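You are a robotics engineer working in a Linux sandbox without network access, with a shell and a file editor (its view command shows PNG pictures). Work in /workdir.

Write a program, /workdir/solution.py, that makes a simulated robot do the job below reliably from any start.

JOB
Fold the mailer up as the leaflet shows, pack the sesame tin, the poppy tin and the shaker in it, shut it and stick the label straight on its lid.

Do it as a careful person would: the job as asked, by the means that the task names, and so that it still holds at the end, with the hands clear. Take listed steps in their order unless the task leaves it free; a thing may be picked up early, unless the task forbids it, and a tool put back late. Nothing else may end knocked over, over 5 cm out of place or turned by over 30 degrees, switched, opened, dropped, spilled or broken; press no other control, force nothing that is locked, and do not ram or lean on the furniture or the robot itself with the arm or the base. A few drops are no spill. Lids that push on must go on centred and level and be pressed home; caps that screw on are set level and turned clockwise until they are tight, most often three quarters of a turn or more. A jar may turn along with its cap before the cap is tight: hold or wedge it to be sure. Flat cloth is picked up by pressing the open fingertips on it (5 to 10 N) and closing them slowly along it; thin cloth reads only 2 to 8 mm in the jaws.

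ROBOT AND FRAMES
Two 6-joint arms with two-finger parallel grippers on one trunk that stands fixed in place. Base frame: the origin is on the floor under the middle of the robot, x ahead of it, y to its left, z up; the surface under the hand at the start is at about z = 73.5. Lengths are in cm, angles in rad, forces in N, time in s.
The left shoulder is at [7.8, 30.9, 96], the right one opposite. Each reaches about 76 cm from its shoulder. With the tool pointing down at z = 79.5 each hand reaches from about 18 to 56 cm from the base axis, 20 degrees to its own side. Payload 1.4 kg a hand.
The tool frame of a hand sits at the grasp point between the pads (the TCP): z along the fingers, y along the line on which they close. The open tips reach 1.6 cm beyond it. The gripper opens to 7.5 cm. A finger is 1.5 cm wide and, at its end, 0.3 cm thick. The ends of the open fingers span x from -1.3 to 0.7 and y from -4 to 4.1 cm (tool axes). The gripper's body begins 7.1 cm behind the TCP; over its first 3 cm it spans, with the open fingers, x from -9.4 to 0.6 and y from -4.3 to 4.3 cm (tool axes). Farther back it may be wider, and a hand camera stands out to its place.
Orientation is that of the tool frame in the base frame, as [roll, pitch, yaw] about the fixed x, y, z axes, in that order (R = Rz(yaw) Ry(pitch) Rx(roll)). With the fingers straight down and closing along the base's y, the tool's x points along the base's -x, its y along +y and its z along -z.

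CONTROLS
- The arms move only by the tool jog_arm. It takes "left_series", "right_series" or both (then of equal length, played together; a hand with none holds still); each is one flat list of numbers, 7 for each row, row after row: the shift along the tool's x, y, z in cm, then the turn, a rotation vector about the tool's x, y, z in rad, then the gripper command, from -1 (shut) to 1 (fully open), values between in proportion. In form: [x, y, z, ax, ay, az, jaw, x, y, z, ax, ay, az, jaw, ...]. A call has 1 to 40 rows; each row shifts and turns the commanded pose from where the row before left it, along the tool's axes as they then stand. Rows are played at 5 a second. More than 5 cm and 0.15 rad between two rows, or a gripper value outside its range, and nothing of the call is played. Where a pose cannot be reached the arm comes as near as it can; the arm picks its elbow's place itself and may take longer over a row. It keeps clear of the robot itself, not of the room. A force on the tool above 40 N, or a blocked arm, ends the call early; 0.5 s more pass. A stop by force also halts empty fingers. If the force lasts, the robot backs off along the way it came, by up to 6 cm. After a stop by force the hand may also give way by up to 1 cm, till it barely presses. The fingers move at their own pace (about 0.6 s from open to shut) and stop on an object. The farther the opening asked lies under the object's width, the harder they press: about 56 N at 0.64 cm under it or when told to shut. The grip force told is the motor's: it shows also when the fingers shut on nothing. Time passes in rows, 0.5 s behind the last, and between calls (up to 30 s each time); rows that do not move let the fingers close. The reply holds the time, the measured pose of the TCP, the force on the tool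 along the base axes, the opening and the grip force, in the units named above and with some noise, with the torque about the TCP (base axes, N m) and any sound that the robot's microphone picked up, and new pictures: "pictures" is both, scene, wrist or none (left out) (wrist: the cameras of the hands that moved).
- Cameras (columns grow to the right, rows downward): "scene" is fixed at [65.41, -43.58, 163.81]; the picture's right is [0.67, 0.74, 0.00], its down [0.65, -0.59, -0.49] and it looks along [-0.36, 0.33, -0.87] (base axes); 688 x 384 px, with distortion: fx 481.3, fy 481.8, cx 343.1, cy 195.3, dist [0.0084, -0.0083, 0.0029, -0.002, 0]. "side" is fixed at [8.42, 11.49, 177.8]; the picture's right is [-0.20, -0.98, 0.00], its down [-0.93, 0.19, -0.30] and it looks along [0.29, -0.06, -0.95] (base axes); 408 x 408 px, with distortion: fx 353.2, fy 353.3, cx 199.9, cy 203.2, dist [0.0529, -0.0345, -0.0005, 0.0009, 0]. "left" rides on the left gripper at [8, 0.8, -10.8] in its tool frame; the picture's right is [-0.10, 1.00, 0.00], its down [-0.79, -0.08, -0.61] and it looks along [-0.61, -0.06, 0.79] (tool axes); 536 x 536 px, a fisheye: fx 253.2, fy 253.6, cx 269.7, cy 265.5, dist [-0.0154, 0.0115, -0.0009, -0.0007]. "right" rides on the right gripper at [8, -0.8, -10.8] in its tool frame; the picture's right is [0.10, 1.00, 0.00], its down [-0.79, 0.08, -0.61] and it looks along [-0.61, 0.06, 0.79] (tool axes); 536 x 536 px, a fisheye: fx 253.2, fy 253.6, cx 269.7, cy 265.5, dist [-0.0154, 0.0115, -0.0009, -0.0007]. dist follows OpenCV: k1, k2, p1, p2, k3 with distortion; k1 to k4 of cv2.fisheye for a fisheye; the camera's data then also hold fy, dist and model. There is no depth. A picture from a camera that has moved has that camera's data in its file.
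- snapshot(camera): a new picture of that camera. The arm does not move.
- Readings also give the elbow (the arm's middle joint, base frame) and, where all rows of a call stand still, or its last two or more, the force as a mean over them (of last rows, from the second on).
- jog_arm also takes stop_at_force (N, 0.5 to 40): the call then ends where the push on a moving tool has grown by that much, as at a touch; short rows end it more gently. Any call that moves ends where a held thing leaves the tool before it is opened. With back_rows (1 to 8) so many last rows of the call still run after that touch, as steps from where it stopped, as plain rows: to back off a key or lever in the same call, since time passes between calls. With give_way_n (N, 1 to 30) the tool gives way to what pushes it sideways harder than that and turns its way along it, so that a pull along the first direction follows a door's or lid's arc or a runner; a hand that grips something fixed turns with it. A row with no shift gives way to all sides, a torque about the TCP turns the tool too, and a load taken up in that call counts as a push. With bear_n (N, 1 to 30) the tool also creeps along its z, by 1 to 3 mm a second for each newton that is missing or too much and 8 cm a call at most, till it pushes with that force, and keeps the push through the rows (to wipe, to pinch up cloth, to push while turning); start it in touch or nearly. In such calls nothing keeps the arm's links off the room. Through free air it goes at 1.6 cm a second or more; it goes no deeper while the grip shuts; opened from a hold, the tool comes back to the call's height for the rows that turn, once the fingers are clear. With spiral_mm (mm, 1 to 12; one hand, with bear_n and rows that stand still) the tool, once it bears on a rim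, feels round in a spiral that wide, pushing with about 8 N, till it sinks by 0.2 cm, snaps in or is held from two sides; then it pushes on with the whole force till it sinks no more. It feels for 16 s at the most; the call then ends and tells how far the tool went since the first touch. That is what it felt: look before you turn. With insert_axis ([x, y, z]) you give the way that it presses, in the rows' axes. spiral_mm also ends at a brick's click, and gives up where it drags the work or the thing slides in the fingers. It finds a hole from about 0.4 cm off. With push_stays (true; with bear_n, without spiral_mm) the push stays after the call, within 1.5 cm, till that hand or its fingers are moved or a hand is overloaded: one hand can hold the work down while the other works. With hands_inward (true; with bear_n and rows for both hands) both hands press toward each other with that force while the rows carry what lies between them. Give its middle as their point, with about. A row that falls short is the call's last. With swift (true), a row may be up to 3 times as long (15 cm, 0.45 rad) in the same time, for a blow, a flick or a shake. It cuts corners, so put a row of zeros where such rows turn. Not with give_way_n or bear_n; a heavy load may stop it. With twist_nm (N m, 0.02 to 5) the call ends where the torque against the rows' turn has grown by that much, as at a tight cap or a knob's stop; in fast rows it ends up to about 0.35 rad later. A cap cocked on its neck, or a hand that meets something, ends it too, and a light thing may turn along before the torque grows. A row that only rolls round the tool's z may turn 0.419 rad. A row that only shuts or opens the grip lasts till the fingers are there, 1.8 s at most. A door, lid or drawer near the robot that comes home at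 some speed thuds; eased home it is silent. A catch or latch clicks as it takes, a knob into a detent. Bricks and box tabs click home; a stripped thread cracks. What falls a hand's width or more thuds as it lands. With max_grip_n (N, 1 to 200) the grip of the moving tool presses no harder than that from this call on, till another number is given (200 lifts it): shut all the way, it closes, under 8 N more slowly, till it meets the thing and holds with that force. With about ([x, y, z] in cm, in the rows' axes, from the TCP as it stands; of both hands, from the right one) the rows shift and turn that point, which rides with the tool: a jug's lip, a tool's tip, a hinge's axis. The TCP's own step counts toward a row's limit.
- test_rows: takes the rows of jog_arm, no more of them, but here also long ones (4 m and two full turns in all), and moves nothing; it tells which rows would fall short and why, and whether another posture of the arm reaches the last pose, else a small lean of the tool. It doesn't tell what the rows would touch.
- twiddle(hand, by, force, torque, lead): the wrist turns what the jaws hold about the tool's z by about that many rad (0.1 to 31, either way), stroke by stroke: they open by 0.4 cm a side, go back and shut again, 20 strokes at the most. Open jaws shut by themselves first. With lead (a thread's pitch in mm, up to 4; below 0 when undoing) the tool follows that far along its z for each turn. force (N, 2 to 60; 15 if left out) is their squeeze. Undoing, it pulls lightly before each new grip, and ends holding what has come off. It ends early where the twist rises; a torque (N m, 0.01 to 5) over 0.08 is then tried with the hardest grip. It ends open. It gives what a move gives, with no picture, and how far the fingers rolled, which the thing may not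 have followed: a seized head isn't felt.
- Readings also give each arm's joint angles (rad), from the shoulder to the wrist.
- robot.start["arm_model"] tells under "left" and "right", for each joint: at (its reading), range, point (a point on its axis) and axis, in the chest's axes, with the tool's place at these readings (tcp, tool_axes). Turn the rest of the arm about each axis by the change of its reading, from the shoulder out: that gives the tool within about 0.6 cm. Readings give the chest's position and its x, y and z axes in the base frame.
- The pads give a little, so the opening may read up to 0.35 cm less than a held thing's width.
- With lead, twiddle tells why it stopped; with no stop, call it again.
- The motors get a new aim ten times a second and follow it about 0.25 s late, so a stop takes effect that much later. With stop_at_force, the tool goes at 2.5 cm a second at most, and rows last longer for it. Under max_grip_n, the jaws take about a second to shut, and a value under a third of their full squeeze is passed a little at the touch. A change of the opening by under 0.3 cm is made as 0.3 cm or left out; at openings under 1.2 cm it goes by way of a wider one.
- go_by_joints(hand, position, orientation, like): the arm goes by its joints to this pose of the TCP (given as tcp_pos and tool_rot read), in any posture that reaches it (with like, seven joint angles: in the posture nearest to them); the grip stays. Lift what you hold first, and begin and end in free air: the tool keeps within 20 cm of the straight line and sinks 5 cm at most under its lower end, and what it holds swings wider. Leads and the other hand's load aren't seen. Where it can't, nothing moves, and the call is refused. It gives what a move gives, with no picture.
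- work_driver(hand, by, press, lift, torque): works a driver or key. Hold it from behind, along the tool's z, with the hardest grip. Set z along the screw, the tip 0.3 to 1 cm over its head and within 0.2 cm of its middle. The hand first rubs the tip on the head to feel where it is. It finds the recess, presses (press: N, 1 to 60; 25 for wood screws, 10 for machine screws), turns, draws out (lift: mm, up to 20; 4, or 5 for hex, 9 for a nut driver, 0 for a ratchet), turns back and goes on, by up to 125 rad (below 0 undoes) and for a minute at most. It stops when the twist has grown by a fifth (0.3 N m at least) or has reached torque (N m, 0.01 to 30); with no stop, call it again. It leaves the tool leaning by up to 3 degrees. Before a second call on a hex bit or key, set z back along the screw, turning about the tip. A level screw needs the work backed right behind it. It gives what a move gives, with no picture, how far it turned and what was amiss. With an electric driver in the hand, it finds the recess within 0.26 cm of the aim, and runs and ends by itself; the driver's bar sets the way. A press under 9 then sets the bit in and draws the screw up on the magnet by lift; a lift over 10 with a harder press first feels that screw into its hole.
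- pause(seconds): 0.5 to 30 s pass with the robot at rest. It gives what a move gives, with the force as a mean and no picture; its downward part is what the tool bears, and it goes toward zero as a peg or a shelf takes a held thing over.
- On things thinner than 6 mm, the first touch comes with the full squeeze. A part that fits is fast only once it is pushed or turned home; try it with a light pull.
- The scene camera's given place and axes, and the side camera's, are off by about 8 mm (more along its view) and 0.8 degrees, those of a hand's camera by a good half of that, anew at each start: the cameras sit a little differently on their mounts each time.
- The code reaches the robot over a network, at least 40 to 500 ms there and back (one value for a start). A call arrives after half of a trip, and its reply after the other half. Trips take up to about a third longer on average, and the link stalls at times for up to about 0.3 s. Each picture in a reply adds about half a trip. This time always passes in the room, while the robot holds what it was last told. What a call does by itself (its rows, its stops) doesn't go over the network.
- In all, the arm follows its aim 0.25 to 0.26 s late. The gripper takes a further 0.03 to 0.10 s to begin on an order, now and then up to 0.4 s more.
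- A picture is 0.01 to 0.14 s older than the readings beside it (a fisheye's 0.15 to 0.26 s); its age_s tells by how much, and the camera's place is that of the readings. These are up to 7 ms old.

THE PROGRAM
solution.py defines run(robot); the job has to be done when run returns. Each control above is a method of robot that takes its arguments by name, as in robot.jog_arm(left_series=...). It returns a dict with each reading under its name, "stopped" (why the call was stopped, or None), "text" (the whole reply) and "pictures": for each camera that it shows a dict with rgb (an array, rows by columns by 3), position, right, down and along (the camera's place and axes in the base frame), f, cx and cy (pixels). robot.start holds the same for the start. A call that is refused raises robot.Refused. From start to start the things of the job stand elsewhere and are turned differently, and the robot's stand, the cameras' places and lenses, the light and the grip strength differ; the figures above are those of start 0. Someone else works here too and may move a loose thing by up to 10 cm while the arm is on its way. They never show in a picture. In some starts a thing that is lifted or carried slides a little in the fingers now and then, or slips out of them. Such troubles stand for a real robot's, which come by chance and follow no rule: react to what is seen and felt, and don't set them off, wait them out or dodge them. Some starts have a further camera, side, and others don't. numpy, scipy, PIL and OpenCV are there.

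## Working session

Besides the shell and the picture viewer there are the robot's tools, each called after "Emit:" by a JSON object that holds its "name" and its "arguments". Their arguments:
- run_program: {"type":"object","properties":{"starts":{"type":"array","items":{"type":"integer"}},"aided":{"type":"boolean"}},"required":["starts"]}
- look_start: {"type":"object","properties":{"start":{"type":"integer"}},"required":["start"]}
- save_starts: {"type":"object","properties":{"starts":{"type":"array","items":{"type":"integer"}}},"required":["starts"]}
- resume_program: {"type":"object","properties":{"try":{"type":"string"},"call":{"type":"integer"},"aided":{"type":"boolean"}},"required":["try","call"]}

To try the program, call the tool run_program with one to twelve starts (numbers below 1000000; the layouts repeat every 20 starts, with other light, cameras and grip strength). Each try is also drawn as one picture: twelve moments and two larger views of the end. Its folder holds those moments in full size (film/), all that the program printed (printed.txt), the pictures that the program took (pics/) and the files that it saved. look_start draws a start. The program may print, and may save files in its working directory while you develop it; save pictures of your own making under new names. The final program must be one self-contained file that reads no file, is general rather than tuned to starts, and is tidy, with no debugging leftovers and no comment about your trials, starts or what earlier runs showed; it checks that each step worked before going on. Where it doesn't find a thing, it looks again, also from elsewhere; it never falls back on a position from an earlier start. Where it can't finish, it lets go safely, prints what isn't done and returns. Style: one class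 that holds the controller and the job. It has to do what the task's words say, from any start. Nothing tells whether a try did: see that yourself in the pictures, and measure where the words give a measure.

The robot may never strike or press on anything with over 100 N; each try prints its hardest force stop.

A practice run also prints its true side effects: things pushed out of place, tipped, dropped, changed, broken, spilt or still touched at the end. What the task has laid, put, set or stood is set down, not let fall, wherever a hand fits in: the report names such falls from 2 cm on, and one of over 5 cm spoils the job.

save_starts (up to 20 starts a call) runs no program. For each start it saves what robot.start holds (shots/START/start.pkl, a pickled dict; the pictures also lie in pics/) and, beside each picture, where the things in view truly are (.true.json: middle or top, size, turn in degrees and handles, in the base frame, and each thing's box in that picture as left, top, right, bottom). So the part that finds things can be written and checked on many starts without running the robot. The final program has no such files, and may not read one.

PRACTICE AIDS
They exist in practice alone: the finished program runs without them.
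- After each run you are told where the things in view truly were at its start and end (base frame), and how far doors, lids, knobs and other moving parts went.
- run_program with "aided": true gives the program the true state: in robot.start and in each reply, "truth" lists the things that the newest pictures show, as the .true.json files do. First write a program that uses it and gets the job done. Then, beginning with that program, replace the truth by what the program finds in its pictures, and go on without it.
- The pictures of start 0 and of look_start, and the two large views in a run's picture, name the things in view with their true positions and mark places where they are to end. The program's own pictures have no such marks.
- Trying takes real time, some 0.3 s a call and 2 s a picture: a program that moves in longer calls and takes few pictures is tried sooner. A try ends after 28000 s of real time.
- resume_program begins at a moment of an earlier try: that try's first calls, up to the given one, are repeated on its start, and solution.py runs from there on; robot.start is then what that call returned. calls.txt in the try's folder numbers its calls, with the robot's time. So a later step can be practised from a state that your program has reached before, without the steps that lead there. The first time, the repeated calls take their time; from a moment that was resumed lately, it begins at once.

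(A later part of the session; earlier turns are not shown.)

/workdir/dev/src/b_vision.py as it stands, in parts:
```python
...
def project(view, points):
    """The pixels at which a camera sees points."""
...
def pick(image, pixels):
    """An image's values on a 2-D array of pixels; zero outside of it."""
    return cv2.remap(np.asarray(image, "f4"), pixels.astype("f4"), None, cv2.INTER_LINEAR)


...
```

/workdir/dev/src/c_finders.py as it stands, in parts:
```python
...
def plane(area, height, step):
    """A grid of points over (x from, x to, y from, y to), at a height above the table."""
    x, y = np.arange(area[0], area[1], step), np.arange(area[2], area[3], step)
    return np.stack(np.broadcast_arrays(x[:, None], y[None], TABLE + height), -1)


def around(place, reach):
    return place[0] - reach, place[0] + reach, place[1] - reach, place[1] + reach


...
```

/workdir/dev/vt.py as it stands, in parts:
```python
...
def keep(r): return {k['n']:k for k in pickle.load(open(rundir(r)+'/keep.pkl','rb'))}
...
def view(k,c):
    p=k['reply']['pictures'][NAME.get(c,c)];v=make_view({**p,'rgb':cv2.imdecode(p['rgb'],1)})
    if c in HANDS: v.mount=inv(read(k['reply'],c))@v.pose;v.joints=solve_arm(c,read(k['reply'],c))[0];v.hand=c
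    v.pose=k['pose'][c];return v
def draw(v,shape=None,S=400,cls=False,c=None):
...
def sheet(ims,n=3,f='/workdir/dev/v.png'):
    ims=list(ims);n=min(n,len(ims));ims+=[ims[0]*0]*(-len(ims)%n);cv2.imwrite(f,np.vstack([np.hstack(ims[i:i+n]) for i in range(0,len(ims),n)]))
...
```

```bash
cd /workdir/dev; sed -n '1,/def take_label/p' src/e_job.py
```

```text
    def make_room(self, usual, action, *arguments):
        """Bring the mailer to where an action has room, and clear the containers out of its way."""
        side = self.side
        for _ in range(3):
            script = self.rehearse(action, *arguments)
            place = self.best_place(script, usual)[1]
            balls = self.margins(script, on_table(*place) @ np.linalg.inv(script.frame))[1]
            there, self.side = np.allclose(place, self.place()), 1
            if not there:
                path = self.best_path(place)
                balls += self.margins(self.rehearse(self.carry, path))[1]
            swept = cKDTree(np.concatenate([centres[centres[..., 2] - radii < TABLE + 4.5][:, :2]
                                            for centres, radii in balls]))
            for name in sorted(self.goods, key=lambda name: -self.goods[name][1]):
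                if swept.query(self.goods[name])[0] < 5:
                    self.set_aside(name, swept)
                    self.look()
            if not there:
                self.carry(path)
                self.look()
            self.side = side
            if there:
                return

    def fold(self, what, action, usual, hoped, side=1, needs=None):
        """Repeat an action till the creases in `hoped` {crease: (usual angle, least)} are folded.

        `needs` is another such fold that has to be there before each attempt.
        """
        self.felt -= set(hoped)
        for attempt in range(ATTEMPTS + 1):
            if all(crease in self.felt if least is FELT else self.shape[crease] >= least
                   for crease, (_, least) in hoped.items()):
                return
            self.require(attempt < ATTEMPTS, f"could not {what}")
            if needs:
                self.fold(*needs)
            self.side, self.attempt = side, attempt
            passed = self.guarded(what, self.make_room, usual, action) and self.guarded(what, action)
            self.side = 1
            self.shape.update({crease: hoped[crease][0] for crease in self.felt.intersection(hoped)})
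            self.look({crease: hoped[crease][0] for crease in hoped if crease not in self.felt}, passed)

    def repeat(self, what, action, *arguments, check=None):
        """Repeat an action till it goes through or, if there is a check, till that is met."""
        for self.attempt in range(ATTEMPTS):
            passed = self.guarded(what, action, *arguments)
            if self.table is not None:
                self.look()
            if check(*arguments) if check else passed:
                return
        raise RuntimeError(f"could not {what}")

    def guarded(self, what, action, *arguments):
        """Do an action and tell whether it went through; if not, let go."""
        try:
            action(*arguments)
            self.play()
        except RuntimeError as trouble:
            print(f"While trying to {what}: {trouble}")
            self.let_go()
            return False
        return True

    # ------------------------------------------------------------ moving the mailer

    def best_path(self, place):
        """Places along which the mailer gets to another one with most room."""
        start = self.place()
        shares = np.linspace(0, 1, int(np.linalg.norm((place - start) * [1, 1, .45]) / 2.5) + 2)[1:]
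        paths = [start + (place - start) * shares[:, None] ** np.array(delays)
                 for delays in ((1, 1, 1), (2, 1, 1), (1, 1, 2), (2, .7, 2), (1, .7, 3), (3, .7, 1))]
        return min(paths, key=lambda path: round(self.crowding(self.rehearse(self.carry, path)), 1))

    def carry(self, path):
        """Take the mailer along the table, in the way that its state allows."""
        if self.shape["lid"] > 22:
            self.turn_box(path)
        elif self.shape["front"] > 70:
            self.hold_front(-2.5, 0)
            for stop in path:
                self.set_place(stop)
                self.to(RIGHT, [-DEPTH, -2.5, 3.2], aim(90, 25), speed=1)
                self.keep_away(LEFT, together=True)
                self.note_card()
            self.release_front(-2.5)
        else:
            self.slide_blank(path)

    def slide_blank(self, path):
        """Two fingertips press on the blank and push it along the table."""
        x, _, yaw = self.place()
        farthest = 9 if max(self.shape["back ear", hand] for hand in HANDS) < 10 else 2
        spots = {hand: np.array([np.clip((30 - x + 12.5 * hand * sin(yaw)) / cos(yaw), -1, farthest),
                                 12.5 * hand, CARD]) for hand in HANDS}

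        def fingertips(offset, push=0, before=np.eye(4), speed=3):
            for hand, spot in spots.items():
                way = spot - apply(before, spot)
                self.to(hand, spot + offset, aim(-60 * hand - self.shape["yaw"], 12), 0, contact=TIP,
                        force=push * (.9 * way / max(np.linalg.norm(way), .5) - Z), speed=speed,
                        together=hand == RIGHT)

        fingertips(11 * Z)
        fingertips(2.5 * Z)
        self.confirm()
        fingertips(0, speed=.6)
        fingertips(0, 5)
        for stop in path:
            before = np.linalg.inv(on_table(*stop)) @ self.frame
            self.set_place(stop)
            fingertips(0, 5, before, .8)
            self.note_card()
        fingertips(0, 1)
        fingertips(11 * Z)

    def turn_box(self, path):
        grip, spot = ry(-12) @ aim(-90, 30), np.array([0, 11.4, 3])
        self.both([0, 14, 10], grip, 6, contact=TIP)
        self.both(spot + 2 * Y)
        self.both(spot, force=-4 * Y, speed=.7)
        for stop in path:
            self.set_place(stop)
            self.both(spot, grip, force=-4 * Y, speed=1)
            self.note_card()
        self.both(spot + 2 * Y)
        self.both([-3, 15, 10])

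    def hold_front(self, v, push, pitch=25, height=3):
        """The right hand pinches the standing front wall and presses the box on the table."""
        spot, grip = np.array([-DEPTH, v, height]), aim(90, pitch)
        self.to(RIGHT, [-7, -14, 11], grip, 4.5, contact=TIP)
        self.to(RIGHT, spot - 6 * grip[:, 2])
        self.confirm()
        self.to(RIGHT, spot, speed=2)
        self.jaws(RIGHT, 0)
        self.to(RIGHT, force=-push * Z)
        self.play()
        self.require(self.opening(RIGHT) > .1, "the front wall was missed")

    def release_front(self, v):
        self.to(RIGHT)
        self.jaws(RIGHT, 3)
        self.to(RIGHT, [-DEPTH, v - 2, 9.5])
        self.to(RIGHT, [-6, -17, 13], aim(50, 15))

    # ------------------------------------------------------------ folding the tray
    # Card springs back to about half the angle it was bent to, so creases are folded too far.

    def fold_back_ear(self):
        """One hand pins the blank; the other lifts the ear by its edge and lays it right over."""
        crease, reach, pin = np.array([8, EAR, 0]), 5.32, np.array([8, -5, CARD])
        edge = crease + reach * Y
        self.to(RIGHT, pin + 10 * Z, aim(0, 10, 15), 0, contact=TIP)
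        self.to(LEFT, edge + Y + 8 * Z, aim(0, 0, -8), 4, contact=finger(4), together=True)
        self.to(RIGHT, pin + 2 * Z)
        self.to(LEFT, edge + Y + 2 * Z, together=True)
        self.confirm()
        self.to(RIGHT, pin, speed=.6)
        self.to(RIGHT, force=-16 * Z)
        if self.angle("back ear") < 14:
            push = 8 + min(self.attempt, 3)
            self.to(LEFT, edge + .8 * Y, speed=.5)
            self.to(LEFT, force=-3 * Z)
            self.to(LEFT, edge, force=-3 * Z - 2 * Y, speed=.4)
            self.to(LEFT, force=-5 * Z - push * Y)
            self.to(RIGHT, force=-16 * Z + .3 * push * Y, together=True)
            self.play()
            self.to(LEFT, force=-2 * Z - push * Y)
            self.to(LEFT, force=-push * Y)
            for share in np.linspace(0, 1, 19)[1:]:
                turn = rx(46 * (.6 * share + .4 * share ** 2))
                self.to(LEFT, crease + reach * turn @ Y, force=turn @ [0, push * (.3 * share - 1), .7 + share])
            self.to(LEFT, crease + (reach + .7) * turn @ Y)
            self.to(RIGHT, force=-16 * Z, together=True)
            self.to(LEFT, edge + 1.5 * Y + 3 * Z)
            self.play()

        def under_ear(angle):
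            return crease + CARD * Z + rx(angle) @ [0, reach - 1.3, -.3]

        self.to(LEFT, edge + .8 * Y + .5 * Z, aim(0, 3, -28), 3, contact=finger(3), speed=.8)
        self.to(LEFT, edge - .6 * Y + .55 * Z, speed=1)
        for angle in range(20, 180, 20):
            self.to(LEFT, under_ear(angle), aim(0, 3, np.interp(angle, [20, 100], [-28, -12])),
                    force=2 * rx(angle) @ Z)
        self.to(LEFT, under_ear(180), force=-2 * Z)
        self.to(LEFT, force=-6 * Z)
        self.wait(5)
        for angle in (150, 120, 90, 70):
            self.to(LEFT, under_ear(angle) + .3 * Z)
        self.to(LEFT, crease + 3 * Y + 9 * Z)
        self.to(RIGHT)
        self.to(RIGHT, pin + 10 * Z)

    def raise_walls(self):
        """Twist the back wall up by its ear, tip the base up by it, and bend the front wall over."""
        home, back = self.place(), np.array([DEPTH, 0, CARD / 2])
        start, spot = self.shape["back"], np.array([8.45, EAR, 2.44])

        def twist(angle, up=0, **options):
            # The hand needs more room toward the trunk as it tilts, and the lid leaves it more.
            if angle > start:
                self.set_place(home + max(0, 34 - home[0]) * np.clip(angle / 35 - .4, 0, 1) * X)
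            else:
                self.set_place(home)
            self.to(LEFT, apply(hinge(back, ry(-angle)), spot) + up * Z, aim(0, angle + 2 * up - 21),
                    contact=TIP, **options)

        self.to(LEFT, apply(hinge(back, ry(-start)), spot) + [-1, 0, 9], aim(0, start - 5), 4, contact=TIP)
        self.keep_away(RIGHT, together=True)
        twist(start, 5)
        self.confirm()
        twist(start)
        self.jaws(LEFT, 0)
        self.play()
        self.require(self.opening(LEFT) > .1, "the back ear was missed")
        for angle in np.linspace(start, 80, 6)[1:]:
            twist(angle, force=-np.interp(angle, [45, 80], [1.5, 7]) * Z)
        self.wait(16)
        self.require(self.gauge("back", {"back": 80}, {"back": 45, "x": home[0]}) > 68, "the back ear slipped")
        for angle in (60, 45, 30, 15, 0):
            twist(angle)
        twist(0, force=-2 * Z)
        tilt = self.gauge("tilt", {"tilt": 39, "back": 0})
        self.require(25 < tilt < 60, "the base didn't tip up")

        def edge(tip):
            return apply(hinge(back, ry(tip)), [-11.4, 2.5, CARD / 2])

        def bend(tip, angle, **options):
            crease = apply(hinge(back, ry(tip)), [-DEPTH, 2.5, CARD / 2])
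            self.to(RIGHT, crease + 3.6 * ry(angle) @ -X, ry(angle - 90) @ aim(90, 35), contact=TIP, **options)

        self.to(RIGHT, [-4, -14, 18], aim(60, 25), 6, contact=finger(6))
        self.to(RIGHT, edge(tilt) + [-1.2, 0, 2.5], aim(90, 35))
        self.to(RIGHT, edge(tilt) + [-1.2, 0, -2.2], speed=2)
        for tip in np.linspace(tilt, 72, 4):
            self.to(RIGHT, edge(tip) - 2.2 * Z, speed=1.2)
        self.wait(2)
        self.to(RIGHT, edge(72) + [.3, 0, -2.3], width=0, contact=TIP)
        self.wait(3)
        self.play()
        self.require(self.opening(RIGHT) > .1, "the front wall was missed")
        self.jaws(LEFT, 3)
        self.to(LEFT, [10, 11, 9], aim(0, -8))
        self.to(LEFT, [8, 24, 13], aim(0, 18))
        bend(85, 95, force=[2, 0, -7])
        bend(97, 105, force=[4, 0, -10])
        self.wait(24)
        for tip, angle in ((70, 88), (45, 85), (22, 85)):
            bend(tip, angle)
        bend(0, 88, force=-3 * Z)
        bend(0, 110, force=-8 * Z)
        self.wait(5)
        bend(0, 80)
        self.jaws(RIGHT, 4.5)
        self.to(RIGHT, [-6.5, 0, 9.5])
        self.to(RIGHT, [-4, -15, 13], aim(50, 15))

    def crease_front(self):
        """One hand rolls the front wall down onto the base and the other presses it nearly flat."""
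        crease, grip = np.array([-DEPTH, 0, CARD / 2]), aim(90, 35)

        def bend(angle, radius=3.6, **options):
            self.to(RIGHT, crease + 2.5 * Y - radius * ry(angle) @ X, ry(angle - 90) @ grip,
                    contact=TIP, **options)

        def press(angle, push=0, slant=0, gap=0):
            self.to(LEFT, crease + ry(angle) @ [-4.3, 9, -.35 - gap], aim(-25, 14, -13), 0,
                    force=-push * ry(-slant) @ Z, contact=TIP, speed=2)

        over = crease + [-4.6 * cos(self.shape["front"]), 2.5, 9]
        self.to(RIGHT, over - 4 * Y, grip, 5, contact=TIP)
        self.confirm()
        self.to(RIGHT, over - 6.2 * Z, speed=2)
        self.wait(1)
        bend(85, width=0)
        self.wait(3)
        self.shape["front"] = 83
        self.set_place(self.place() + self.frame[:3, 0])       # the blank slides along a little
        self.confirm(follow=True)
        self.require(self.opening(RIGHT) > .1, "the front wall was missed")
        for angle in (90, 110, 125, 139):
            bend(angle, force=-angle / 14 * Z)
        press(135, gap=5)
        press(135, gap=1)
        press(135)
        press(137, 14, 18)
        bend(139, force=-2 * Z, together=True)
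        self.play()
        press(145, 18, 10)
        bend(139, width=2.5, together=True)
        self.wait(1)
        bend(132, 7.5)
        self.to(RIGHT, [-3, -8, 12], aim(90, 25))
        self.play()
        press(160, 22, 3)
        self.wait(15)
        self.play()
        ahead, _, above = self.miss(LEFT)
        press(135, 8, 10)
        press(115, 4, 20)
        press(95, gap=.5)
        press(85, gap=2)
        self.to(LEFT, [-8, 15, 10], aim(-45, 15))
        self.play()
        self.feel(["front"], abs(ahead) < 3 and -1.3 < above < .9, "the front wall wasn't pressed down")

    def sweep_front_ear(self):
        """The outer finger swings the ear in, and the jaws squeeze it against the front wall."""
        def go(point, width, **options):
            self.to(LEFT, point, aim(-90, 38), width, contact=finger(width), **options)

        def behind_ear(angle):
            return np.array([-DEPTH, EAR, 3]) + rz(-angle) @ [-.6, 3.6, 0]

        go(behind_ear(-50) + 7 * Z, 0)
        go(behind_ear(-50), 0)
        for angle in (-25, 0, 25, 50, 75, 100, 120):
            go(behind_ear(angle), max(0, behind_ear(angle)[0] + 6.6), force=rz(-angle) @ X, speed=1.2)
        go([-3.2, 7.4, 3], 2.8, speed=1)
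        go([-5.4, 7, 3], 0)
        self.wait(4)
        self.play()
        self.feel([("front ear", self.side)], .38 < self.opening(LEFT) < 1, "a front ear didn't fold")

    def fold_front_ears(self):
        self.hold_front(-5, 3)
        self.confirm(follow=True)
        self.sweep_front_ear()
        self.to(LEFT, force=-3 * Z)
        self.jaws(RIGHT, 3)
        self.to(RIGHT, [-DEPTH, -8, 9])
        self.side = -self.side
        self.sweep_front_ear()
        self.wait(10)
        for self.side in HANDS:
            self.to(LEFT, [-3.3, 9, 3], width=5.5, contact=TIP)
< truncated lines 340-447 >
...ow=True, creases=["back"])
            if self.shape["back"] > 85.5:
                break
            extra = min(extra + 89 - self.shape["back"], 10)
            twist(89, extra)
        self.require(self.shape["back"] > 82, "the back wall didn't come upright")

    # ------------------------------------------------------------ the containers

    def reach_for(self, spot, grip, target=None):
        self.frame = on_table(*spot)
        self.to(LEFT, 11 * Z, grip, 7.5, contact=-.4 * X)
        self.to(LEFT, GRIP_HEIGHT * Z)
        if target is not None:
            self.bring_to(target, grip, GRIP_HEIGHT + 1.5)

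    def bring_to(self, spot, grip, height):
        self.frame = on_table(*spot, bearing(spot - shoulder(LEFT)[:2]) - bearing(-grip[:, 0]))
        self.to(LEFT, height * Z, grip, speed=2)
        self.to(LEFT, GRIP_HEIGHT * Z, speed=.7)

    def best_grip(self, name, pitches, target=None):
        """The left hand's orientation that has most room at a container's spot, with its cost."""
        spot, card = self.goods[name], cKDTree(rim_points(self.shape))
        options = []
        for pitch in pitches:
            for turn in (0, 20, -20, 40, -40):
                grip = aim(bearing(spot - shoulder(LEFT)[:2]) + turn, pitch)
                centres, radii = self.margins(self.rehearse(self.reach_for, spot, grip))[1][1]
                gaps = [(card.query(centres)[0] - radii).min()]
                gaps += [(np.linalg.norm(centres - [*place, TABLE + 2], axis=-1) - radii).min() - 2.8
                         for other, place in self.goods.items() if other != name]
                cost = self.crowding(self.rehearse(self.reach_for, spot, grip, target))
                cost += np.sum(np.maximum(1.5 - np.array(gaps), 0) ** 2)
                options.append((cost + .005 * (abs(turn) + abs(pitch - 20)), grip))
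        return min(options, key=lambda option: option[0])

    def pick_up(self, name, grip, height):
        """The left hand takes a container by its sides and lifts it."""
        diameter, spot = GOODS[name][0], self.goods[name]
        self.frame = on_table(*spot)
        self.to(LEFT, 12 * Z, grip, 7.5, contact=-.4 * X)
        self.search(LEFT, 7 * Z, lambda views: self.find_goods(views, [name]), f"the {name} is gone")
        self.require(np.linalg.norm(self.goods[name] - spot) < 2.5, f"the {name} has moved")
        self.frame = on_table(*self.goods[name])
        self.to(LEFT, 6 * Z)
        self.to(LEFT, GRIP_HEIGHT * Z, speed=.8)
        self.jaws(LEFT, diameter - 1.5)
        self.play()
        self.require(abs(self.opening(LEFT) + .15 - diameter) < .5, f"the {name} was missed")
        self.trail = [self.goal[LEFT]]
        self.to(LEFT, height * Z, speed=1)
        self.check_held(name)

    def check_held(self, name):
        self.play()
        if not self.holds(self.opening(LEFT) > GOODS[name][0] - 1.2):
            self.trail = []
            raise RuntimeError(f"the {name} slipped out of the hand")

    def release(self, name, gap):
        self.check_held(name)
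        if self.rehearsal is None:
            self.goods[name], self.trail = apply(self.goal[LEFT].tool, -.4 * X)[:2], []
        self.jaws(LEFT, GOODS[name][0] + gap)

    def set_aside(self, name, swept=None):
        """Stand a container on a free spot to the left, from where it can be packed."""
        start = self.goods[name]
        swept = swept or cKDTree(rim_points(self.shape)[:, :2])
        others = np.array([place for other, place in self.goods.items() if other != name] + [(0, 0)])
        spots = plane((30, 57, 24, 55), 0, 1.5).reshape(-1, 3)
        rim = np.array([[4 * cos(angle), 4 * sin(angle), 0] for angle in range(0, 360, 45)])
        on_bare_table, spots = is_bare(self.table, spots[:, None] + rim).min(1) > .5, spots[:, :2]
        free = on_bare_table & (cKDTree(others).query(spots)[0] > 10) & (swept.query(spots)[0] > 5)
        self.require(free.any(), f"there is no free spot for the {name}")
        row = cKDTree([(x, 49.5) for x in (33, 43.5, 54)])
        spot = min(spots[free], key=lambda spot: row.query(spot)[0] + .2 * abs(spot[0] - start[0]))
        grip = self.best_grip(name, PITCHES, spot)[1]
        height = self.travel_height(name, spot)
        self.pick_up(name, grip, height)
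        self.bring_to(spot, grip, height)
        self.release(name, 2)
        self.to(LEFT, 12 * Z)

    def travel_height(self, name, target):
        """A container is carried just above the table, or just above the others in its way."""
        way = cKDTree(np.linspace(self.goods[name], target, 20))
        return GRIP_HEIGHT + max([1.5] + [GOODS[other][1] + 1 for other, place in self.goods.items()
                                          if other != name and way.query(place)[0] < 9])

    def clear_table(self):
        """While the blank is flat, stand the containers in a row where they are out of the way."""
        def effort(name):
            return self.best_grip(name, PITCHES)[0] - .05 * self.goods[name][1]

        names = [name for name, place in self.goods.items() if place[1] < 42]
        while names:
            name = names.pop(np.argmin([effort(name) for name in names]))
            self.repeat(f"set the {name} aside", self.set_aside, name)

    def pack(self, name):
        """Stand a container in the box, in its own place or the nearest one that is free."""
        diameter, _, usual = GOODS[name][:3]

        def misfit(v):
            gaps = [np.linalg.norm(place - [0, v]) - (diameter + GOODS[other][0]) / 2
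                    for other, place in self.packed.items()]
            return abs(v - usual) - 50 * min([.3] + gaps)

        v = min(np.arange(-6, 6.1, .1), key=misfit)
        self.make_room((41, 6, 0), self.put_in, name, v)
        cost, grip = self.best_grip(name, (20,))
        if cost > 2:
            self.set_aside(name)
            self.look()
            grip = self.best_grip(name, (20,))[1]
        height = self.travel_height(name, apply(self.frame, [-4, 21, 0])[:2]) + .5
        self.pick_up(name, grip, height)
        self.put_in(name, v, height)

    def put_in(self, name, v, height=5):
        self.set_place(self.place())
        self.to(LEFT, [-4, 21, height], ry(-10) @ aim(-80, 20), contact=-.4 * X)
        self.confirm(follow=True)
        self.check_held(name)
        self.keep_away(RIGHT, 29)
        self.to(LEFT, [-3, 18, CARRY_HEIGHT], ry(-16) @ aim(-85, 20))
        self.to(LEFT, [-1, v, CARRY_HEIGHT], ry(-16) @ aim(-90, 20))
        self.to(LEFT, [.1, v, 8])
        self.to(LEFT, [.1, v, 4.5], speed=2)
        self.to(LEFT, [.1, v, 3.2], speed=.7)
        self.release(name, .7)
        self.to(LEFT, [-.5, v, 9])
        self.to(LEFT, [-2, v, 11])
        self.to(LEFT, [-4, 20, 12], ry(-12) @ aim(-75, 20))

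    def is_packed(self, name):
        """Whether a container stands in the box; if so, it no longer counts as on the table."""
        place = apply(np.linalg.inv(on_table(*self.place())), [*self.goods[name], TABLE])[:2]
        if all(abs(place) < (DEPTH, WIDTH)):
            self.packed[name] = place
            del self.goods[name]
        return name in self.packed

    def pack_all(self):
        for name in GOODS:
            self.repeat(f"pack the {name}", self.pack, name, check=self.is_packed)

    # ------------------------------------------------------------ the lid

    def crease_wings(self):
        """Both hands pinch a wing and twist it forward, which puts no load on the lid's crease."""
        start = {side: self.shape["wing", side] for side in HANDS}

        def twist(share, radius=2.3, **options):
            for self.side in HANDS[::-1]:
                turn = rz(start[self.side] + share * (90 - start[self.side]))
                self.to(LEFT, np.array([DEPTH, WING, 11.5]) + radius * turn @ Y, turn @ aim(-90, 50),
                        contact=TIP, together=self.side == LEFT, **options)

        self.both([2, 21, 13], aim(-50, 35), 4, contact=TIP)
        twist(0, 8)
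        self.confirm(follow=True)
        twist(0, speed=2)
        twist(0, width=0)
        self.wait(3)
        for share in np.linspace(0, 1, 7)[1:]:
            twist(share)
        self.wait(8)
        self.play()
        held = min(self.opening(hand) for hand in HANDS) > .1
        twist(.75)
        twist(.5)
        twist(.5, width=4)
        self.wait(2)
        twist(.5, 8)
        self.play()
        self.feel([("wing", side) for side in HANDS], held, "a wing was missed")

    def sweep_wing(self, grip, height):
        """One finger swings a wing in, and the jaws squeeze it against the standing lid."""
        def go(point, width, **options):
            self.to(LEFT, LID_CREASE + ry(-self.shape["lid"]) @ point, grip, width,
                    contact=finger(width, -np.sign(grip[0, 1])), **options)

        def behind_wing(angle):
            return np.array([-.2, WING, height]) + rz(angle) @ [.6, 3.1 - .15 * self.attempt, 0]

        go(behind_wing(0) + 5.5 * Y, 0)
        go(behind_wing(0), 0, speed=2)
        for angle in (25, 50, 75, 100, 120):
            go(behind_wing(angle), 1.1 - behind_wing(angle)[0],
               force=-np.interp(angle, [30, 90], [0, 2.7]) * rz(angle) @ X, speed=1.2)
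        go([-2.1, 7.2, height], 2.7, speed=1)
        go([-.25, 6.8, height], 0)
        self.wait(4)
        self.play()
        self.feel([("wing", self.side)], .38 < self.opening(LEFT) < 1, "a wing didn't fold")

    def crease_lid(self):
        """Fold both wings and the tuck flap in, and bend the lid forward."""
        grip = aim(90, -48)
        self.hold_front(-2, 16)
        self.confirm(follow=True)
        self.to(LEFT, [-2, 23, 12], aim(0, 10), 0, contact=TIP)
        self.to(LEFT, [6, 20, 11], ry(-10) @ aim(90, -35))
        self.sweep_wing(grip, 5.4)
        self.to(LEFT, force=-10 * Z)
        self.jaws(RIGHT, 3)
        self.to(RIGHT, [-DEPTH, -5, 9])
        self.to(RIGHT, [-4, -20, 14], aim(90, 40), 0)
        self.confirm(follow=True, creases=["lid"])
        self.to(RIGHT, [7, -21, 15], aim(90, 50))
        self.side = RIGHT
        self.sweep_wing(aim(-90, 60), 7.3)
        self.side = LEFT
        self.wait(20)
        self.to(RIGHT, [4, -8.5, 13.5], width=5.5, contact=TIP)
        self.wait(2)
        self.to(RIGHT, [4, -13, 14])
        self.crease_flap()

        def bend(angle, spot=(-.25, 7, 5.36), **options):
            self.to(LEFT, LID_CREASE + ry(-angle) @ spot, ry(-angle) @ grip, contact=TIP, **options)

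        for angle in np.linspace(0, 63, 5)[1:]:
            bend(angle, force=-(4 + angle / 15) * Z)
        self.wait(16)
        bend(50, force=-2 * Z)
        bend(32, force=-2 * Z)
        bend(32, (-1.5, 8.5, 5.8), width=5)
        self.wait(2)
        bend(32, (-1.5, 14, 8))
        self.to(LEFT, [1, 19, 15], ry(-15) @ aim(70, -25))

    def crease_flap(self):
        """The right hand twists the tuck flap forward, then one finger pushes it on to the wings."""
        crease, grip = LID_CREASE + LID * Z - 2 * Y, aim(90, 45)
        self.to(RIGHT, [DEPTH, -13, 20], grip, 4)
        self.to(RIGHT, crease + 3 * Z)
        self.jaws(RIGHT, 0)
        self.play()
        self.require(self.opening(RIGHT) > .1, "the tuck flap was missed")
        for angle in (20, 45, 68):
            self.to(RIGHT, crease + 3 * ry(-angle) @ Z, ry(-angle) @ grip)
        self.wait(4)
        self.to(RIGHT, crease + ry(-58) @ [.2, 0, 3.2], width=3, contact=finger(3, -1))
        self.to(RIGHT, crease + ry(-55) @ [.2, 0, 4.3])
        for angle in (70, 85, 100, 118):
            self.to(RIGHT, crease + ry(-angle) @ [.2, 0, 4.3], width=4.5, contact=finger(4.5, -1),
                    force=-6 * ry(-angle) @ X, speed=.8)
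        self.wait(10)
        for angle in (100, 70):
            self.to(RIGHT, crease + ry(-angle) @ [.8, 0, 4.3])
        self.to(RIGHT, crease + ry(-68) @ [0, -5, 9])
        self.to(RIGHT, [-9, -16, 15], ry(-20) @ aim(90, 40), contact=TIP)

    def tuck_flap(self):
        """One finger pushes the flap in behind the front wall while the other keeps the lid down.

        The left hand stands behind the box, so that it can't slide away.
        """
        rest, flap, radius = self.shape["lid"], self.shape["flap"], 3.5
        half_shut = max(46, rest - 4)

        def on_flap(lid, flap, lean, width, push, up=0, **options):
            # What the push lacks of the moment that holds the lid, the finger adds by friction.
            moment = np.clip(.7 * (lid - rest), 0, 3 * push)
            drag = (moment - push * (radius + LID * cos(flap))) / (LID * sin(flap))
            point = LID_CREASE + LID * ry(-lid) @ Z + ry(-lid - flap) @ [CARD / 2, 0, radius] + up * Z
            self.to(RIGHT, point, ry(-lean) @ aim(90, 28), width, contact=finger(width),
                    force=ry(-lid - flap) @ [-push, 0, drag], **options)

        self.to(LEFT, [8, 17, 13], aim(-60, 35), 0, contact=TIP, together=True)
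        self.to(LEFT, [9, 8, 12], ry(12) @ aim(-90, 37))
        on_flap(rest, flap, 20, 4.3, 0, 4, together=True)
        self.confirm()
        on_flap(rest, flap, 20, 4.3, 0, 1)
        on_flap(half_shut, 72, 20, 4.3, 1.5, speed=.7)
        self.to(LEFT, [8.5, -1, 8])
        self.to(LEFT, [8, -1, 4.5])
        self.to(LEFT, [6.3, -1, 4.2], speed=.6)
        self.play()
        for angle, lean, width, push in ((85, 24, 4.2, 3.5), (100, 28, 4.1, 5.3), (116, 32, 3.8, 7.5)):
            on_flap(half_shut, angle, lean, width, push, speed=.4)
            self.to(LEFT, force=(1.2 - .9 * push) * X, together=True)
            self.play()
        on_flap(60, 116, 32, 3.8, 7.5, speed=.4)
        on_flap(73, 116, 32, 4, 7.5, speed=.4)
        self.play()
        self.require(self.miss(RIGHT)[0] < 2.2, "the finger slid off the tuck flap")

    def shut(self):
        """Tuck the flap in with one finger of the right hand and press the lid home with the other."""
        def on_lid(lid, lean, width, push, speed=.45):
            self.to(RIGHT, LID_CREASE + ry(-lid) @ [CARD / 2, 0, 7.2], ry(-lean) @ aim(90, 28), width,
                    force=-push * Z, contact=finger(width, -1), speed=speed)

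        tucked = self.shape["lid"] > 66
        self.to(RIGHT, [-5, -14, 19], ry(-20) @ aim(70, 28), 6.5, contact=finger(6.5))
        if tucked:
            on_lid(50, 16, 5.5, 0, speed=3)
            self.confirm()
        else:
            self.tuck_flap()
        on_lid(73, 16, 5.5, 3)
        self.to(LEFT, together=True)
        self.play()
        on_lid(78, 14, 6.5, 3)
        on_lid(90, 14, 6.5, 12)
        self.wait(12)
        if not tucked:
            self.to(LEFT, [8.5, 0, 6])
            self.to(LEFT, [8, 12, 12], aim(-90, 37))
        self.to(RIGHT)
        self.to(RIGHT, [-7, 0, 12])
        self.to(RIGHT, [-7, -3, 20])
        self.to(RIGHT, [-4, -18, 19], ry(-10) @ aim(70, 28))

    # ------------------------------------------------------------ the label

    def take_label(self, grip):
```

```bash
cd /workdir/dev; cat rs.py; cat harness.py; cat mk.sh; ls /workdir; ls /workdir/runs | tail -15
```

```text
"""replay survey + finders offline: rs.py run:start ..."""
from vt import *
class Rb:
    def __init__(s,K): s.start=K[0]['reply']
class J(MailerJob):
    def play(s,pictures='none',**o):
        s.moves=[]
        if pictures=='both':
            k=s.K.pop(0);s.reply={**k['reply'],'pictures':{n:{**p,'rgb':cv2.imdecode(p['rgb'],1)} for n,p in k['reply']['pictures'].items()}};s.command=dict(k['cmd'])
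    def trim_command(s): pass
def one(r):
    K=list(keep(r).values());j=J(Rb(K));j.K=K[:10];tr=K[9]['tr']
    try: j.survey();o=[j.place()-tr['M'][:3],*[j.goods[n]-tr[n.replace(' ','')[:6]][:2] for n in GOODS],j.label[:2]-tr['label'][:2]]
    except RuntimeError as e: o=[e]
    L=[]
    for k in K[10:]:
        v=view(k,-1)
        if np.linalg.norm(v.pose[:2,3]-tr['label'][:2])<24 and k['shape']['lid']>80 and 3<k['reply']['right_width']<5 and k['tr']['label'][2]>80.5:
            f=find_label(v,(16,76,-58,10),7.5);L.append(f and round(f[0],2))
    print(r,*o,*L,flush=True)
if __name__=='__main__':
    from multiprocessing import Pool
    Pool(2).map(one,sys.argv[1:],1)


# ======== practice harness ========
import pickle,time,traceback,base64,zlib
np.set_printoptions(precision=1,suppress=True,linewidth=220)
TN={'front':'front wall','back':'back wall','lid':'lid','flap':'tuck flap',**{(k,s):NAME[s]+' '+n for s in HANDS for k,n in(('front ear',)*2,('back ear',)*2,('outer','outer wall'),('top','wall top'),('inner','inner wall'),('wing','lid wing'))}}
SH={k:''.join(w[0] for w in n.split()).upper() for k,n in TN.items()}
class Dev(MailerJob):
    def __init__(s,robot):
        super().__init__(robot);s.n=0;s.k=0;s.tr={};s._f=open('log.txt','w');s._keep=[];s._calls=[];s._mem={};s._t=time.time()
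        s.note(robot.start)
    def log(s,*a): print(*a,file=s._f,flush=True)
    def note(s,r):
        A={}
        for t in r.get('truth') or []:
            if t['name']=='mailer': A['M']=(*t['centre'][:2],(t['yaw']+270)%360-180,t['tilt'])
            elif 'now' in t: A[''.join(w[0] for w in t['name'].split()[1:]).upper()]=int(round(t['now']))
            elif 'centre' in t: A[t['name'].replace(' ','')[:6]]=(*t['centre'],*([t['yaw']+90] if 'label' in t['name'] else []),t['tilt'])
        o=[f'{k}={v}'.replace(' ','').replace('.0,',',').replace('.0)',')') for k,v in sorted(A.items()) if np.max(abs(np.subtract(s.tr.get('_'+k,0),v)))>(1.5 if np.isscalar(v) else .15) and not s.tr.update({'_'+k:v})];s.tr.update(A);s.fresh=set(A);return o
    def send(s,series,**k):
        super().send(series,**k);s.n+=1;r=s.reply
        tag=[f.name for f in traceback.extract_stack() if f.name not in('send','play','photograph')][-1]
        extra=[l.replace('out of reach, approached as far as the arm can','SHORT')[:110] for l in r['text'].split('\n') if l and not l.startswith(('left_','right_','chest','time','stops so')) and 'allow' not in l]
        o=[]
        if r['stopped']: extra+=[str(r[NAME[h]+'_wrist_force']) for h in series]
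        for h in series:
            g=s.reached[h];I=np.linalg.inv(s.frame);p=apply(I@s.true_pose(h),g.contact);o+=[NAME[h][0],p,'e',p-apply(I@g.tool,g.contact),'w',round(r[NAME[h]+'_width'],1)]
        s._calls.append({h:(s.command[h],s.reading(h),s.lag[h],s.reached[h].force,r[NAME[h]+'_width']) for h in series})
        s.log(s.n,tag,*(['!!']+extra if extra else []),*o,*s.note(r))
    def photograph(s):
        super().photograph()
        if s.rehearsal is None: s._keep.append(dict(n=s.n,shape=dict(s.shape),tr=dict(s.tr),fresh=s.fresh,pose={k:v.pose for k,v in s.views.items()},cmd=dict(s.command),reply={**s.reply,'pictures':{k:{**p,'rgb':cv2.imencode('.jpg',p['rgb'],[1,97])[1]} for k,p in s.reply['pictures'].items()}}))
    def measure(s,spread,guesses=({},)):
        f=super().measure(spread,guesses);s._keep[-1].update(fit=f.shape,spread=spread,guesses=guesses);p=np.array([f.shape[k] for k in PLACE])
        s.log('  SEE',f.points,round(f.share,2),p,*(['err',p-s.tr['M'][:3]] if 'M' in s.fresh else []),*[f"{SH.get(k,k)}={f.shape[k]:.0f}~{f.doubt[k]:.0f}/{s.tr.get(SH.get(k),'')}{'' if SH.get(k) in s.fresh else '?'}" for k in spread if spread[k]>5 or abs(f.shape[k]-s.shape[k])>5]);return f
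    def best_place(s,script,usual):
        c,p=super().best_place(script,usual);s.log('  PLACE',p,round(c,1),np.minimum(9,s.margins(script,on_table(*p)@np.linalg.inv(script.frame))[0]));return c,p
    def survey(s):
        super().survey();s.log('  CAL',s.errors[1],s.errors[-1]);s.log('  FOUND',s.place(),*s.goods.values(),s.label,s.leaflet[:2,3],round(bearing(s.leaflet[:,0])),s.scene_pose is not None,'TRUE',*[s.tr.get(k,())[:n] for k,n in(('M',3),('sesame',2),('poppyt',2),('shaker',2),('label',4))])
    def find_feeder(s,views):
        r=super().find_feeder(views)
        if r and len(views)==1: s.log('  SEE label',s.label,s.tr.get('label'))
        return r
    def label_is_on(s):
        s.log('  SEE label',*[np.array(find_label(s.views[h],around(s.place(),14),WALL)) for h in HANDS],s.tr.get('label'));return super().label_is_on()
    def guarded(s,what,action,*a):
        def act(*a):
            try: action(*a);s.play()
            except RuntimeError as e: s.log('  FAIL',what,e);raise
        return super().guarded(what,act,*a)
    def run(s):
        try:
            S=s.steps()
            while s.k<min(len(S),UNTIL):
                what,step=S[s.k];s._mem[s.n]=pickle.dumps({k:v for k,v in s.__dict__.items() if k[0]!='_' and k not in('robot','reply','views')})
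                s.log('==',s.k,what,'call',s.n,'t',round(s.reply['time']),round(time.time()-s._t));step();s.k+=1
            s.log('== END',s.n,round(s.reply['time']),round(time.time()-s._t))
        except RuntimeError as e: s.log('== GAVE UP',e)
        except Exception: s.log('== CRASH',traceback.format_exc()[-1500:])
        finally: pickle.dump(s._calls,open('calls.pkl','wb'));pickle.dump(s._keep,open('keep.pkl','wb'));pickle.dump(s._mem,open('mem.pkl','wb'))
def run(robot):
    d=Dev(robot)
    if RESUME: d.__dict__.update(pickle.loads(zlib.decompress(base64.b64decode(RESUME))))
    d.run()
RESUME=None;UNTIL=99
#!/bin/bash
# mk.sh [until] [run call] : build the practice solution.py;  mk.sh final : the plain one
cd /workdir/dev; cat src/*.py > ../solution.py; [ "$1" = final ] && exit
cat harness.py >> ../solution.py; echo "UNTIL=${1:-99}" >> ../solution.py
[ -n "$2" ] && python3 -c "
import pickle,base64,glob,zlib
print('RESUME=',base64.b64encode(zlib.compress(pickle.load(open(glob.glob('../runs/$2*/mem.pkl')[0],'rb'))[$3])))" >> ../solution.py
python3 -m py_compile ../solution.py
__pycache__
dev
pics
runs
shots
solution.py
start0
064_start37
064_start38
064_start39
065_start21
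065_start32
065_start35
065_start38
065_start39
065_start40
065_start43
065_start44
065_start45
065_start47
065_start51
065_start53
```

```bash
cd /workdir/dev; sed -n '/def fold_front_ears/,/the containers$/p' src/e_job.py; cat vt.py | head -50; G='label|feeder' ./sh.py 065:53 15-15 | cut -c1-200 | head -20
```

```text
    def fold_front_ears(self):
        self.hold_front(-5, 3)
        self.confirm(follow=True)
        self.sweep_front_ear()
        self.to(LEFT, force=-3 * Z)
        self.jaws(RIGHT, 3)
        self.to(RIGHT, [-DEPTH, -8, 9])
        self.side = -self.side
        self.sweep_front_ear()
        self.wait(10)
        for self.side in HANDS:
            self.to(LEFT, [-3.3, 9, 3], width=5.5, contact=TIP)
            self.wait(2)
            self.to(LEFT, [-3.5, 12.5, 3.5])
            self.to(LEFT, [-4, 16, 11])

    def lift_side_flap(self):
        """Rock the box onto the flap, which then stays off the table enough for a fingertip."""
        crease, spot = np.array([0, WIDTH, 0]), np.array([-DEPTH, 5, 2.6])
        self.keep_away(RIGHT, 31)
        self.side = -self.side
        self.hold_front(-spot[1], 0, 5, spot[2])
        self.side = -self.side
        top = 47 + 3 * self.attempt
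        for share in (1, 2, 3, 2, 1, 0):
            rock = hinge(crease, rx(-top * share / 3))
            self.to(LEFT, apply(rock, spot), rock[:3, :3] @ aim(-90, 5), force=-2 * Z)
            self.wait(12 * (share == 3))
            self.note_card(self.frame @ rock @ np.linalg.inv(self.frame))
        self.jaws(LEFT, 3)
        self.to(LEFT, spot + 7 * Z)

    def roll_side_wall(self):
        """Raise the side flap, roll it over the ears and push its tabs into their slots."""
        if self.shape["top", -self.side] > 60:
            self.to(RIGHT, [-1, -10.5, 10], aim(0, 30), 4, contact=TIP)
            self.confirm()
            self.to(RIGHT, [0, -10.5, 3], speed=2)
            self.jaws(RIGHT, 0)
            self.to(RIGHT, force=-8 * Z)
            self.confirm(follow=True)
        else:
            self.stand_back_wall_up()
        self.require(self.opening(RIGHT) > .1, "the box wasn't held")

        def inner_finger(point, width, lean, pitch=30, **options):
            self.to(LEFT, point, aim(0, pitch, -lean), width, contact=finger(width, -1), **options)

        def outer_finger(v, height, width, lean, **options):
            self.to(LEFT, [0, v, height], aim(0, 30, -lean), width, contact=finger(width), **options)

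        foot, top = np.array([0, WIDTH, CARD / 2]), np.array([0, WIDTH, 5.93])
        curl, clicks = min(90, self.angle("top") + self.angle("inner")), self.clicks
        if curl < 25:
            inner_finger(foot + 19 * rx(42) @ Y, 0, 22, 10)
            inner_finger(foot + 13.3 * rx(7) @ Y, 0, 22, 10)
            inner_finger(foot + 11.2 * rx(8) @ Y, 0, 28, 10, speed=1)
            for angle in (20, 35, 50, 65, 80, 88):
                inner_finger(foot + np.interp(angle, [10, 65], [11, 9.2]) * rx(angle) @ Y,
                             np.interp(angle, [40, 80], [0, 6.5]), np.interp(angle, [10, 50], [28, 45]),
                             np.interp(angle, [10, 50], [10, 30]), force=-angle / 50 * Y, speed=1.2)
        else:
            inner_finger(foot + 17 * rx(45) @ Y, 7, 35, 20)
            for angle in np.linspace(max(35, self.angle("outer") - 20), 88, 4):
                if curl < 70:
                    inner_finger(foot + rx(angle) @ (WALL * Y + rx(curl) @ [0, 3.4, -.4]), 6.5, 45, speed=1.2)
                else:
                    outer_finger(*(foot + rx(angle) @ [0, 5, -.3])[1:], 7.2, 45, speed=1.2)
        self.wait(3)
        for angle in np.arange(90, curl, -15)[::-1]:
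            turn = rx(86 + angle)
            inner_finger(top + 3.4 * turn @ Y, 6.5, 45, force=(1.5 + angle / 90) * turn @ Z, speed=.8)
        outer_finger(11.2, 3.3, 4.8, 40)
        outer_finger(11.1, 3.1, 3.8, 28, force=-Z)
        outer_finger(11.1, 2.6, 3.4, 14, force=-Z)
        for trial in range(4):
            outer_finger(11.1, 1.8, 3.2, 0, force=-2.5 * Z)
            self.wait(3)
            outer_finger(11, 1.8, 1.6, 0)
            self.to(LEFT, [0, 10.5, 1.8], width=0, contact=TIP)
            self.wait(2)
            self.play(max_grip_n=200)
            self.require(self.opening(LEFT) > .45, "the side wall didn't roll over")
            if self.holds(self.opening(LEFT) < 1.2):
                # Lightly shut, the fingers slide down the wall and draw its inner half along.
                self.wait(2)
                self.to(LEFT, [0, 10.5, 1], force=-(18 + 3 * trial) * Z, speed=.2)
                self.wait(2)
                with suppress(RuntimeError):
                    self.play(max_grip_n=6 + 2 * trial)
                if self.holds(self.clicks > clicks):
                    break
        locked = ["front", "back"] + [(panel, self.side) for panel in ("outer", "top", "inner")]
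        self.feel(locked, self.clicks > clicks, "the tabs didn't click")
        self.to(LEFT)
        self.jaws(LEFT, 3)
        self.to(LEFT, [-1, 10.5, 10])
        self.play(max_grip_n=200)
        self.to(RIGHT)
        self.jaws(RIGHT, 3)
        self.to(RIGHT, [-1, -10.5, 10], aim(0, 35))

    def stand_back_wall_up(self):
        """The right hand pinches its back ear and holds the back wall upright by it."""
        back, start = np.array([DEPTH, 0, CARD / 2]), self.shape["back"]
        spot = np.array([7.85, -EAR, 2.54])

        def twist(angle, extra=0):
            self.to(RIGHT, apply(hinge(back, ry(-angle)), spot), aim(0, angle + extra - 40),
                    force=(start - angle) / 6 * Z)

        self.to(RIGHT, apply(hinge(back, ry(-start)), spot) + [-1, 0, 7], aim(0, start - 28), 4, contact=TIP)
        self.confirm()
        twist(start)
        self.jaws(RIGHT, 0)
        for angle in np.linspace(start, 89, 5)[1:]:
            twist(angle)
        self.shape["back"], extra = 88, 0
        for _ in range(3):
            self.confirm(follow=True, creases=["back"])
            if self.shape["back"] > 85.5:
                break
            extra = min(extra + 89 - self.shape["back"], 10)
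            twist(89, extra)
        self.require(self.shape["back"] > 82, "the back wall didn't come upright")

    # ------------------------------------------------------------ the containers
"""offline helpers"""
import pickle,glob,time,sys,os
exec(''.join(open(f).read() for f in sorted(glob.glob('/workdir/dev/src/*.py')))+open('/workdir/dev/harness.py').read())
np.set_printoptions(precision=2,suppress=True,linewidth=200)
inv=np.linalg.inv
def rundir(r): return sorted(glob.glob(f'/workdir/runs/{r}') or glob.glob(f'/workdir/runs/{r}*'))[0] if ':' not in r else '/workdir/runs/%s_start%s'%tuple(r.split(':'))
def keep(r): return {k['n']:k for k in pickle.load(open(rundir(r)+'/keep.pkl','rb'))}
def mem(r): return {n:pickle.loads(m) for n,m in pickle.load(open(rundir(r)+'/mem.pkl','rb')).items()}
def read(r,h): return pose(r[NAME[h]+'_tcp_pos'],Rotation.from_euler('xyz',r[NAME[h]+'_tool_rot']).as_matrix())
def view(k,c):
    p=k['reply']['pictures'][NAME.get(c,c)];v=make_view({**p,'rgb':cv2.imdecode(p['rgb'],1)})
    if c in HANDS: v.mount=inv(read(k['reply'],c))@v.pose;v.joints=solve_arm(c,read(k['reply'],c))[0];v.hand=c
    v.pose=k['pose'][c];return v
def draw(v,shape=None,S=400,cls=False,c=None):
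    im=np.ascontiguousarray(v.rgb.clip(0,255).astype('u1')[...,::-1]) if not cls else cv2.cvtColor((v.card*100+128).astype('u1'),cv2.COLOR_GRAY2BGR)
    o=np.zeros(2);n=536
    if not v.fisheye: n=260;o=np.clip(project(v,np.array([*(c if c is not None else [shape['x']+3,shape['y']]),78])).astype(int)-130,0,[688-n,384-n]);im=im[o[1]:o[1]+n,o[0]:o[0]+n]
    im=cv2.resize(im,(S,S),interpolation=cv2.INTER_AREA if S<n else cv2.INTER_CUBIC);f=lambda p:np.rint(((p-o+.5)*S/n-.5)*16).astype('i4')
    if shape:
        px=project(v,rim_points(shape,v.pose[:3,3]));cv2.polylines(im,np.split(f(px),RIM_STARTS),True,(0,255,255),1,cv2.LINE_AA,4)
        i,nn,off,_=match_outline(v,shape,3)
        for p in f(px[i]+nn*off[:,None]): cv2.circle(im,tuple(map(int,p)),24,(0,200,0),-1,cv2.LINE_AA,4)
    return im
def sheet(ims,n=3,f='/workdir/dev/v.png'):
    ims=list(ims);n=min(n,len(ims));ims+=[ims[0]*0]*(-len(ims)%n);cv2.imwrite(f,np.vstack([np.hstack(ims[i:i+n]) for i in range(0,len(ims),n)]))
if __name__=='__main__':
    # vt.py run[:start] 12l 12R 14s ... (capital = with model)
    ims=[]
    for a in sys.argv[1:]:
        if a[-1].isdigit(): K=keep(a);continue
        k=K[int(a[:-1])];sh=k.get('fit',k['shape']);im=draw(view(k,{'l':1,'r':-1,'s':'scene'}[a[-1].lower()]),sh if a[-1].isupper() else None,int(os.environ.get('S',400)),c=[sh['x']+3,sh['y']]);cv2.putText(im,a,(4,16),0,.5,(0,255,255),1);ims.append(im)
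    sheet(ims,int(os.environ.get('C',3)))
#### 065_start53
(141) == 15 stick the label on call 141 t 669 1404
(145) SEE label [31.4 -30.9 -16.4] (31.3, -30.9, 81.0, -16.0, 0)
146 take_label !! right hand SHORT: row 3 (row 3: the arm would meet the robot's body; short by 1.5 cm and .0 rad) re[-9.3 3.3 -.4]w4.0
(147) FAIL stick the label on a pose was out of reach
(149) SEE label None None (31.3, -30.9, 81.0, -16.0, 0)
(151) SEE label [31.5 -30.9 -16.2] (31.3, -30.9, 81.0, -16.0, 0)
152 take_label !! right hand SHORT: row 3 (row 3: the arm would meet the robot's body; short by .7 cm and .0 rad) re[-9 3.1 -.9]w4.0
(153) FAIL stick the label on a pose was out of reach
(155) SEE label None None (31.3, -30.9, 81.0, -16.0, 0)
(157) SEE label [31.5 -30.9 -16.3] (31.3, -30.9, 81.0, -16.0, 0)
158 take_label label=(32.9,-31.2,87.4,-15,51)
159 take_label
160 confirm label=(47.9,4.2,85.6,29,51)
161 act le[.2 -.4 .7]w0.0 M=(44.6,5.2,28,0) label=(46.6,3.3,80.5,29,2) poppyt=(45,6,75,0) shaker=(41.9,10.7,75.5,0)
162 act le[.1 -.5 .8]w0.0 rw1.5 label=(46.2,3,79.5,29,2) sesame=(48,.7,75,0)
163 act rw1.5 label=(46.2,3,79.5,28,2)
(166) SEE label [.1 46.5 2.9 25.2] None (46.2, 3.0, 79.4, 28.0, 2)
```

```bash
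cd /workdir/dev; cat > t22.py <<'E'
from vt import *
K=keep('065:53');print([n for n in K if n>140])
ims=[]
for n in (144,145):
    v=view(K[n],-1);ims.append(draw(v))
    white = (v.light > 1) & (v.warmth > .14) & (abs(v.magenta) < .15)
    g=plane(around((31.3,-30.9),10),7.5,.05);px=project(v,g)
    im=pick(v.rgb,px).clip(0,255).astype('u1')[...,::-1];ims.append(np.ascontiguousarray(im))
    ims.append(cv2.cvtColor((pick(white,px)*255).astype('u1'),cv2.COLOR_GRAY2BGR))
    c=project(v,np.array([[31.3+a,-30.9+b,81] for a in(-3,0,3) for b in (-1.5,1.5)]))[None]
    print(pick(v.light,c),pick(v.warmth,c),pick(v.magenta,c),pick(v.rgb,c)[0,0])
sheet(ims)
E
python3 -W ignore t22.py; sed -n '1,45p' src/b_vision.py
```

```text
[141, 143, 144, 145, 149, 150, 151, 155, 156, 157, 159, 160, 166]
[[1.44 1.17 1.7  1.71 1.7  1.66]] [[0.21 0.23 0.26 0.26 0.26 0.26]] [[-0.02  0.01 -0.01 -0.02 -0.01 -0.02]] [217.7  215.65 200.61]
[[1.75 1.17 1.74 1.75 1.7  1.68]] [[0.23 0.26 0.28 0.26 0.26 0.28]] [[-0.02  0.01 -0.    0.01  0.01  0.  ]] [257.39 252.21 232.  ]
# ---------------------------------------------------------------- pictures

def make_view(picture):
    """A picture with its camera and its colours, measured against the blue of the table."""
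    axes = Rotation.from_matrix(np.c_[picture["right"], picture["down"], picture["along"]])
    view = SimpleNamespace(
        pose=pose(picture["position"], axes.as_matrix()), dist=np.array(picture["dist"]),
        focal=np.array([picture["f"], picture["fy"]]), fisheye=picture["model"] == "fisheye",
        centre=np.array([picture["cx"], picture["cy"]]),
        rgb=cv2.GaussianBlur(np.asarray(picture["rgb"], "f4"), (0, 0), .8) + 4)
    red, green, blue = np.moveaxis(np.log(view.rgb), 2, 0)
    magenta, warmth, value = red + blue - 2 * green, red - blue, view.rgb.max(2)
    # The table is the bluest large area, whatever the camera's colour cast.
    plain = (abs(magenta) < .16) & (value > 45) & (value < 245)
    table = plain & (warmth < np.percentile(warmth[plain], 4) + .13)
    usual = [np.median(channel[table]) for channel in (magenta, warmth, value)]
    view.magenta, view.warmth, view.light = magenta - usual[0], warmth - usual[1], value / usual[2]
    off_blue = view.warmth - 1.4 * view.magenta
    grey = (off_blue > .15) & (view.magenta < .25) & ((off_blue < .42) | (view.light < .5))
    hidden = cv2.morphologyEx((grey | (view.light < .25)).astype("u1"), cv2.MORPH_OPEN, disc(2))
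    # 1 on card, -1 on what lies behind it, 0 where the robot may be in the way.
    view.card = np.clip((view.magenta - .19) / .12, -1, 1) * (1 - cv2.dilate(hidden, disc(1)))
    view.coarse = cv2.blur(view.card, (3, 3))[1::3, 1::3].copy()
    return view


def disc(radius):
    return cv2.getStructuringElement(cv2.MORPH_ELLIPSE, (2 * radius + 1,) * 2)


def project(view, points):
    """The pixels at which a camera sees points."""
    x, y, z = np.moveaxis((points - view.pose[:3, 3]) @ view.pose[:3, :3], -1, 0)
    k = view.dist
    if view.fisheye:
        radius = np.hypot(x, y) + 1e-9
        angle = np.minimum(np.arctan2(radius, z), 2)
        gain = angle * np.polyval([*k[3::-1], 1], angle ** 2) / radius
        x, y = x * gain, y * gain
    else:
        x, y = x / z, y / z
        square = x * x + y * y
        gain = np.polyval([k[4], k[1], k[0], 1], square) + 2 * k[2] * y + 2 * k[3] * x
        x, y = x * gain + k[3] * square, y * gain + k[2] * square
    return np.stack([x, y], -1) * view.focal + view.centre
```

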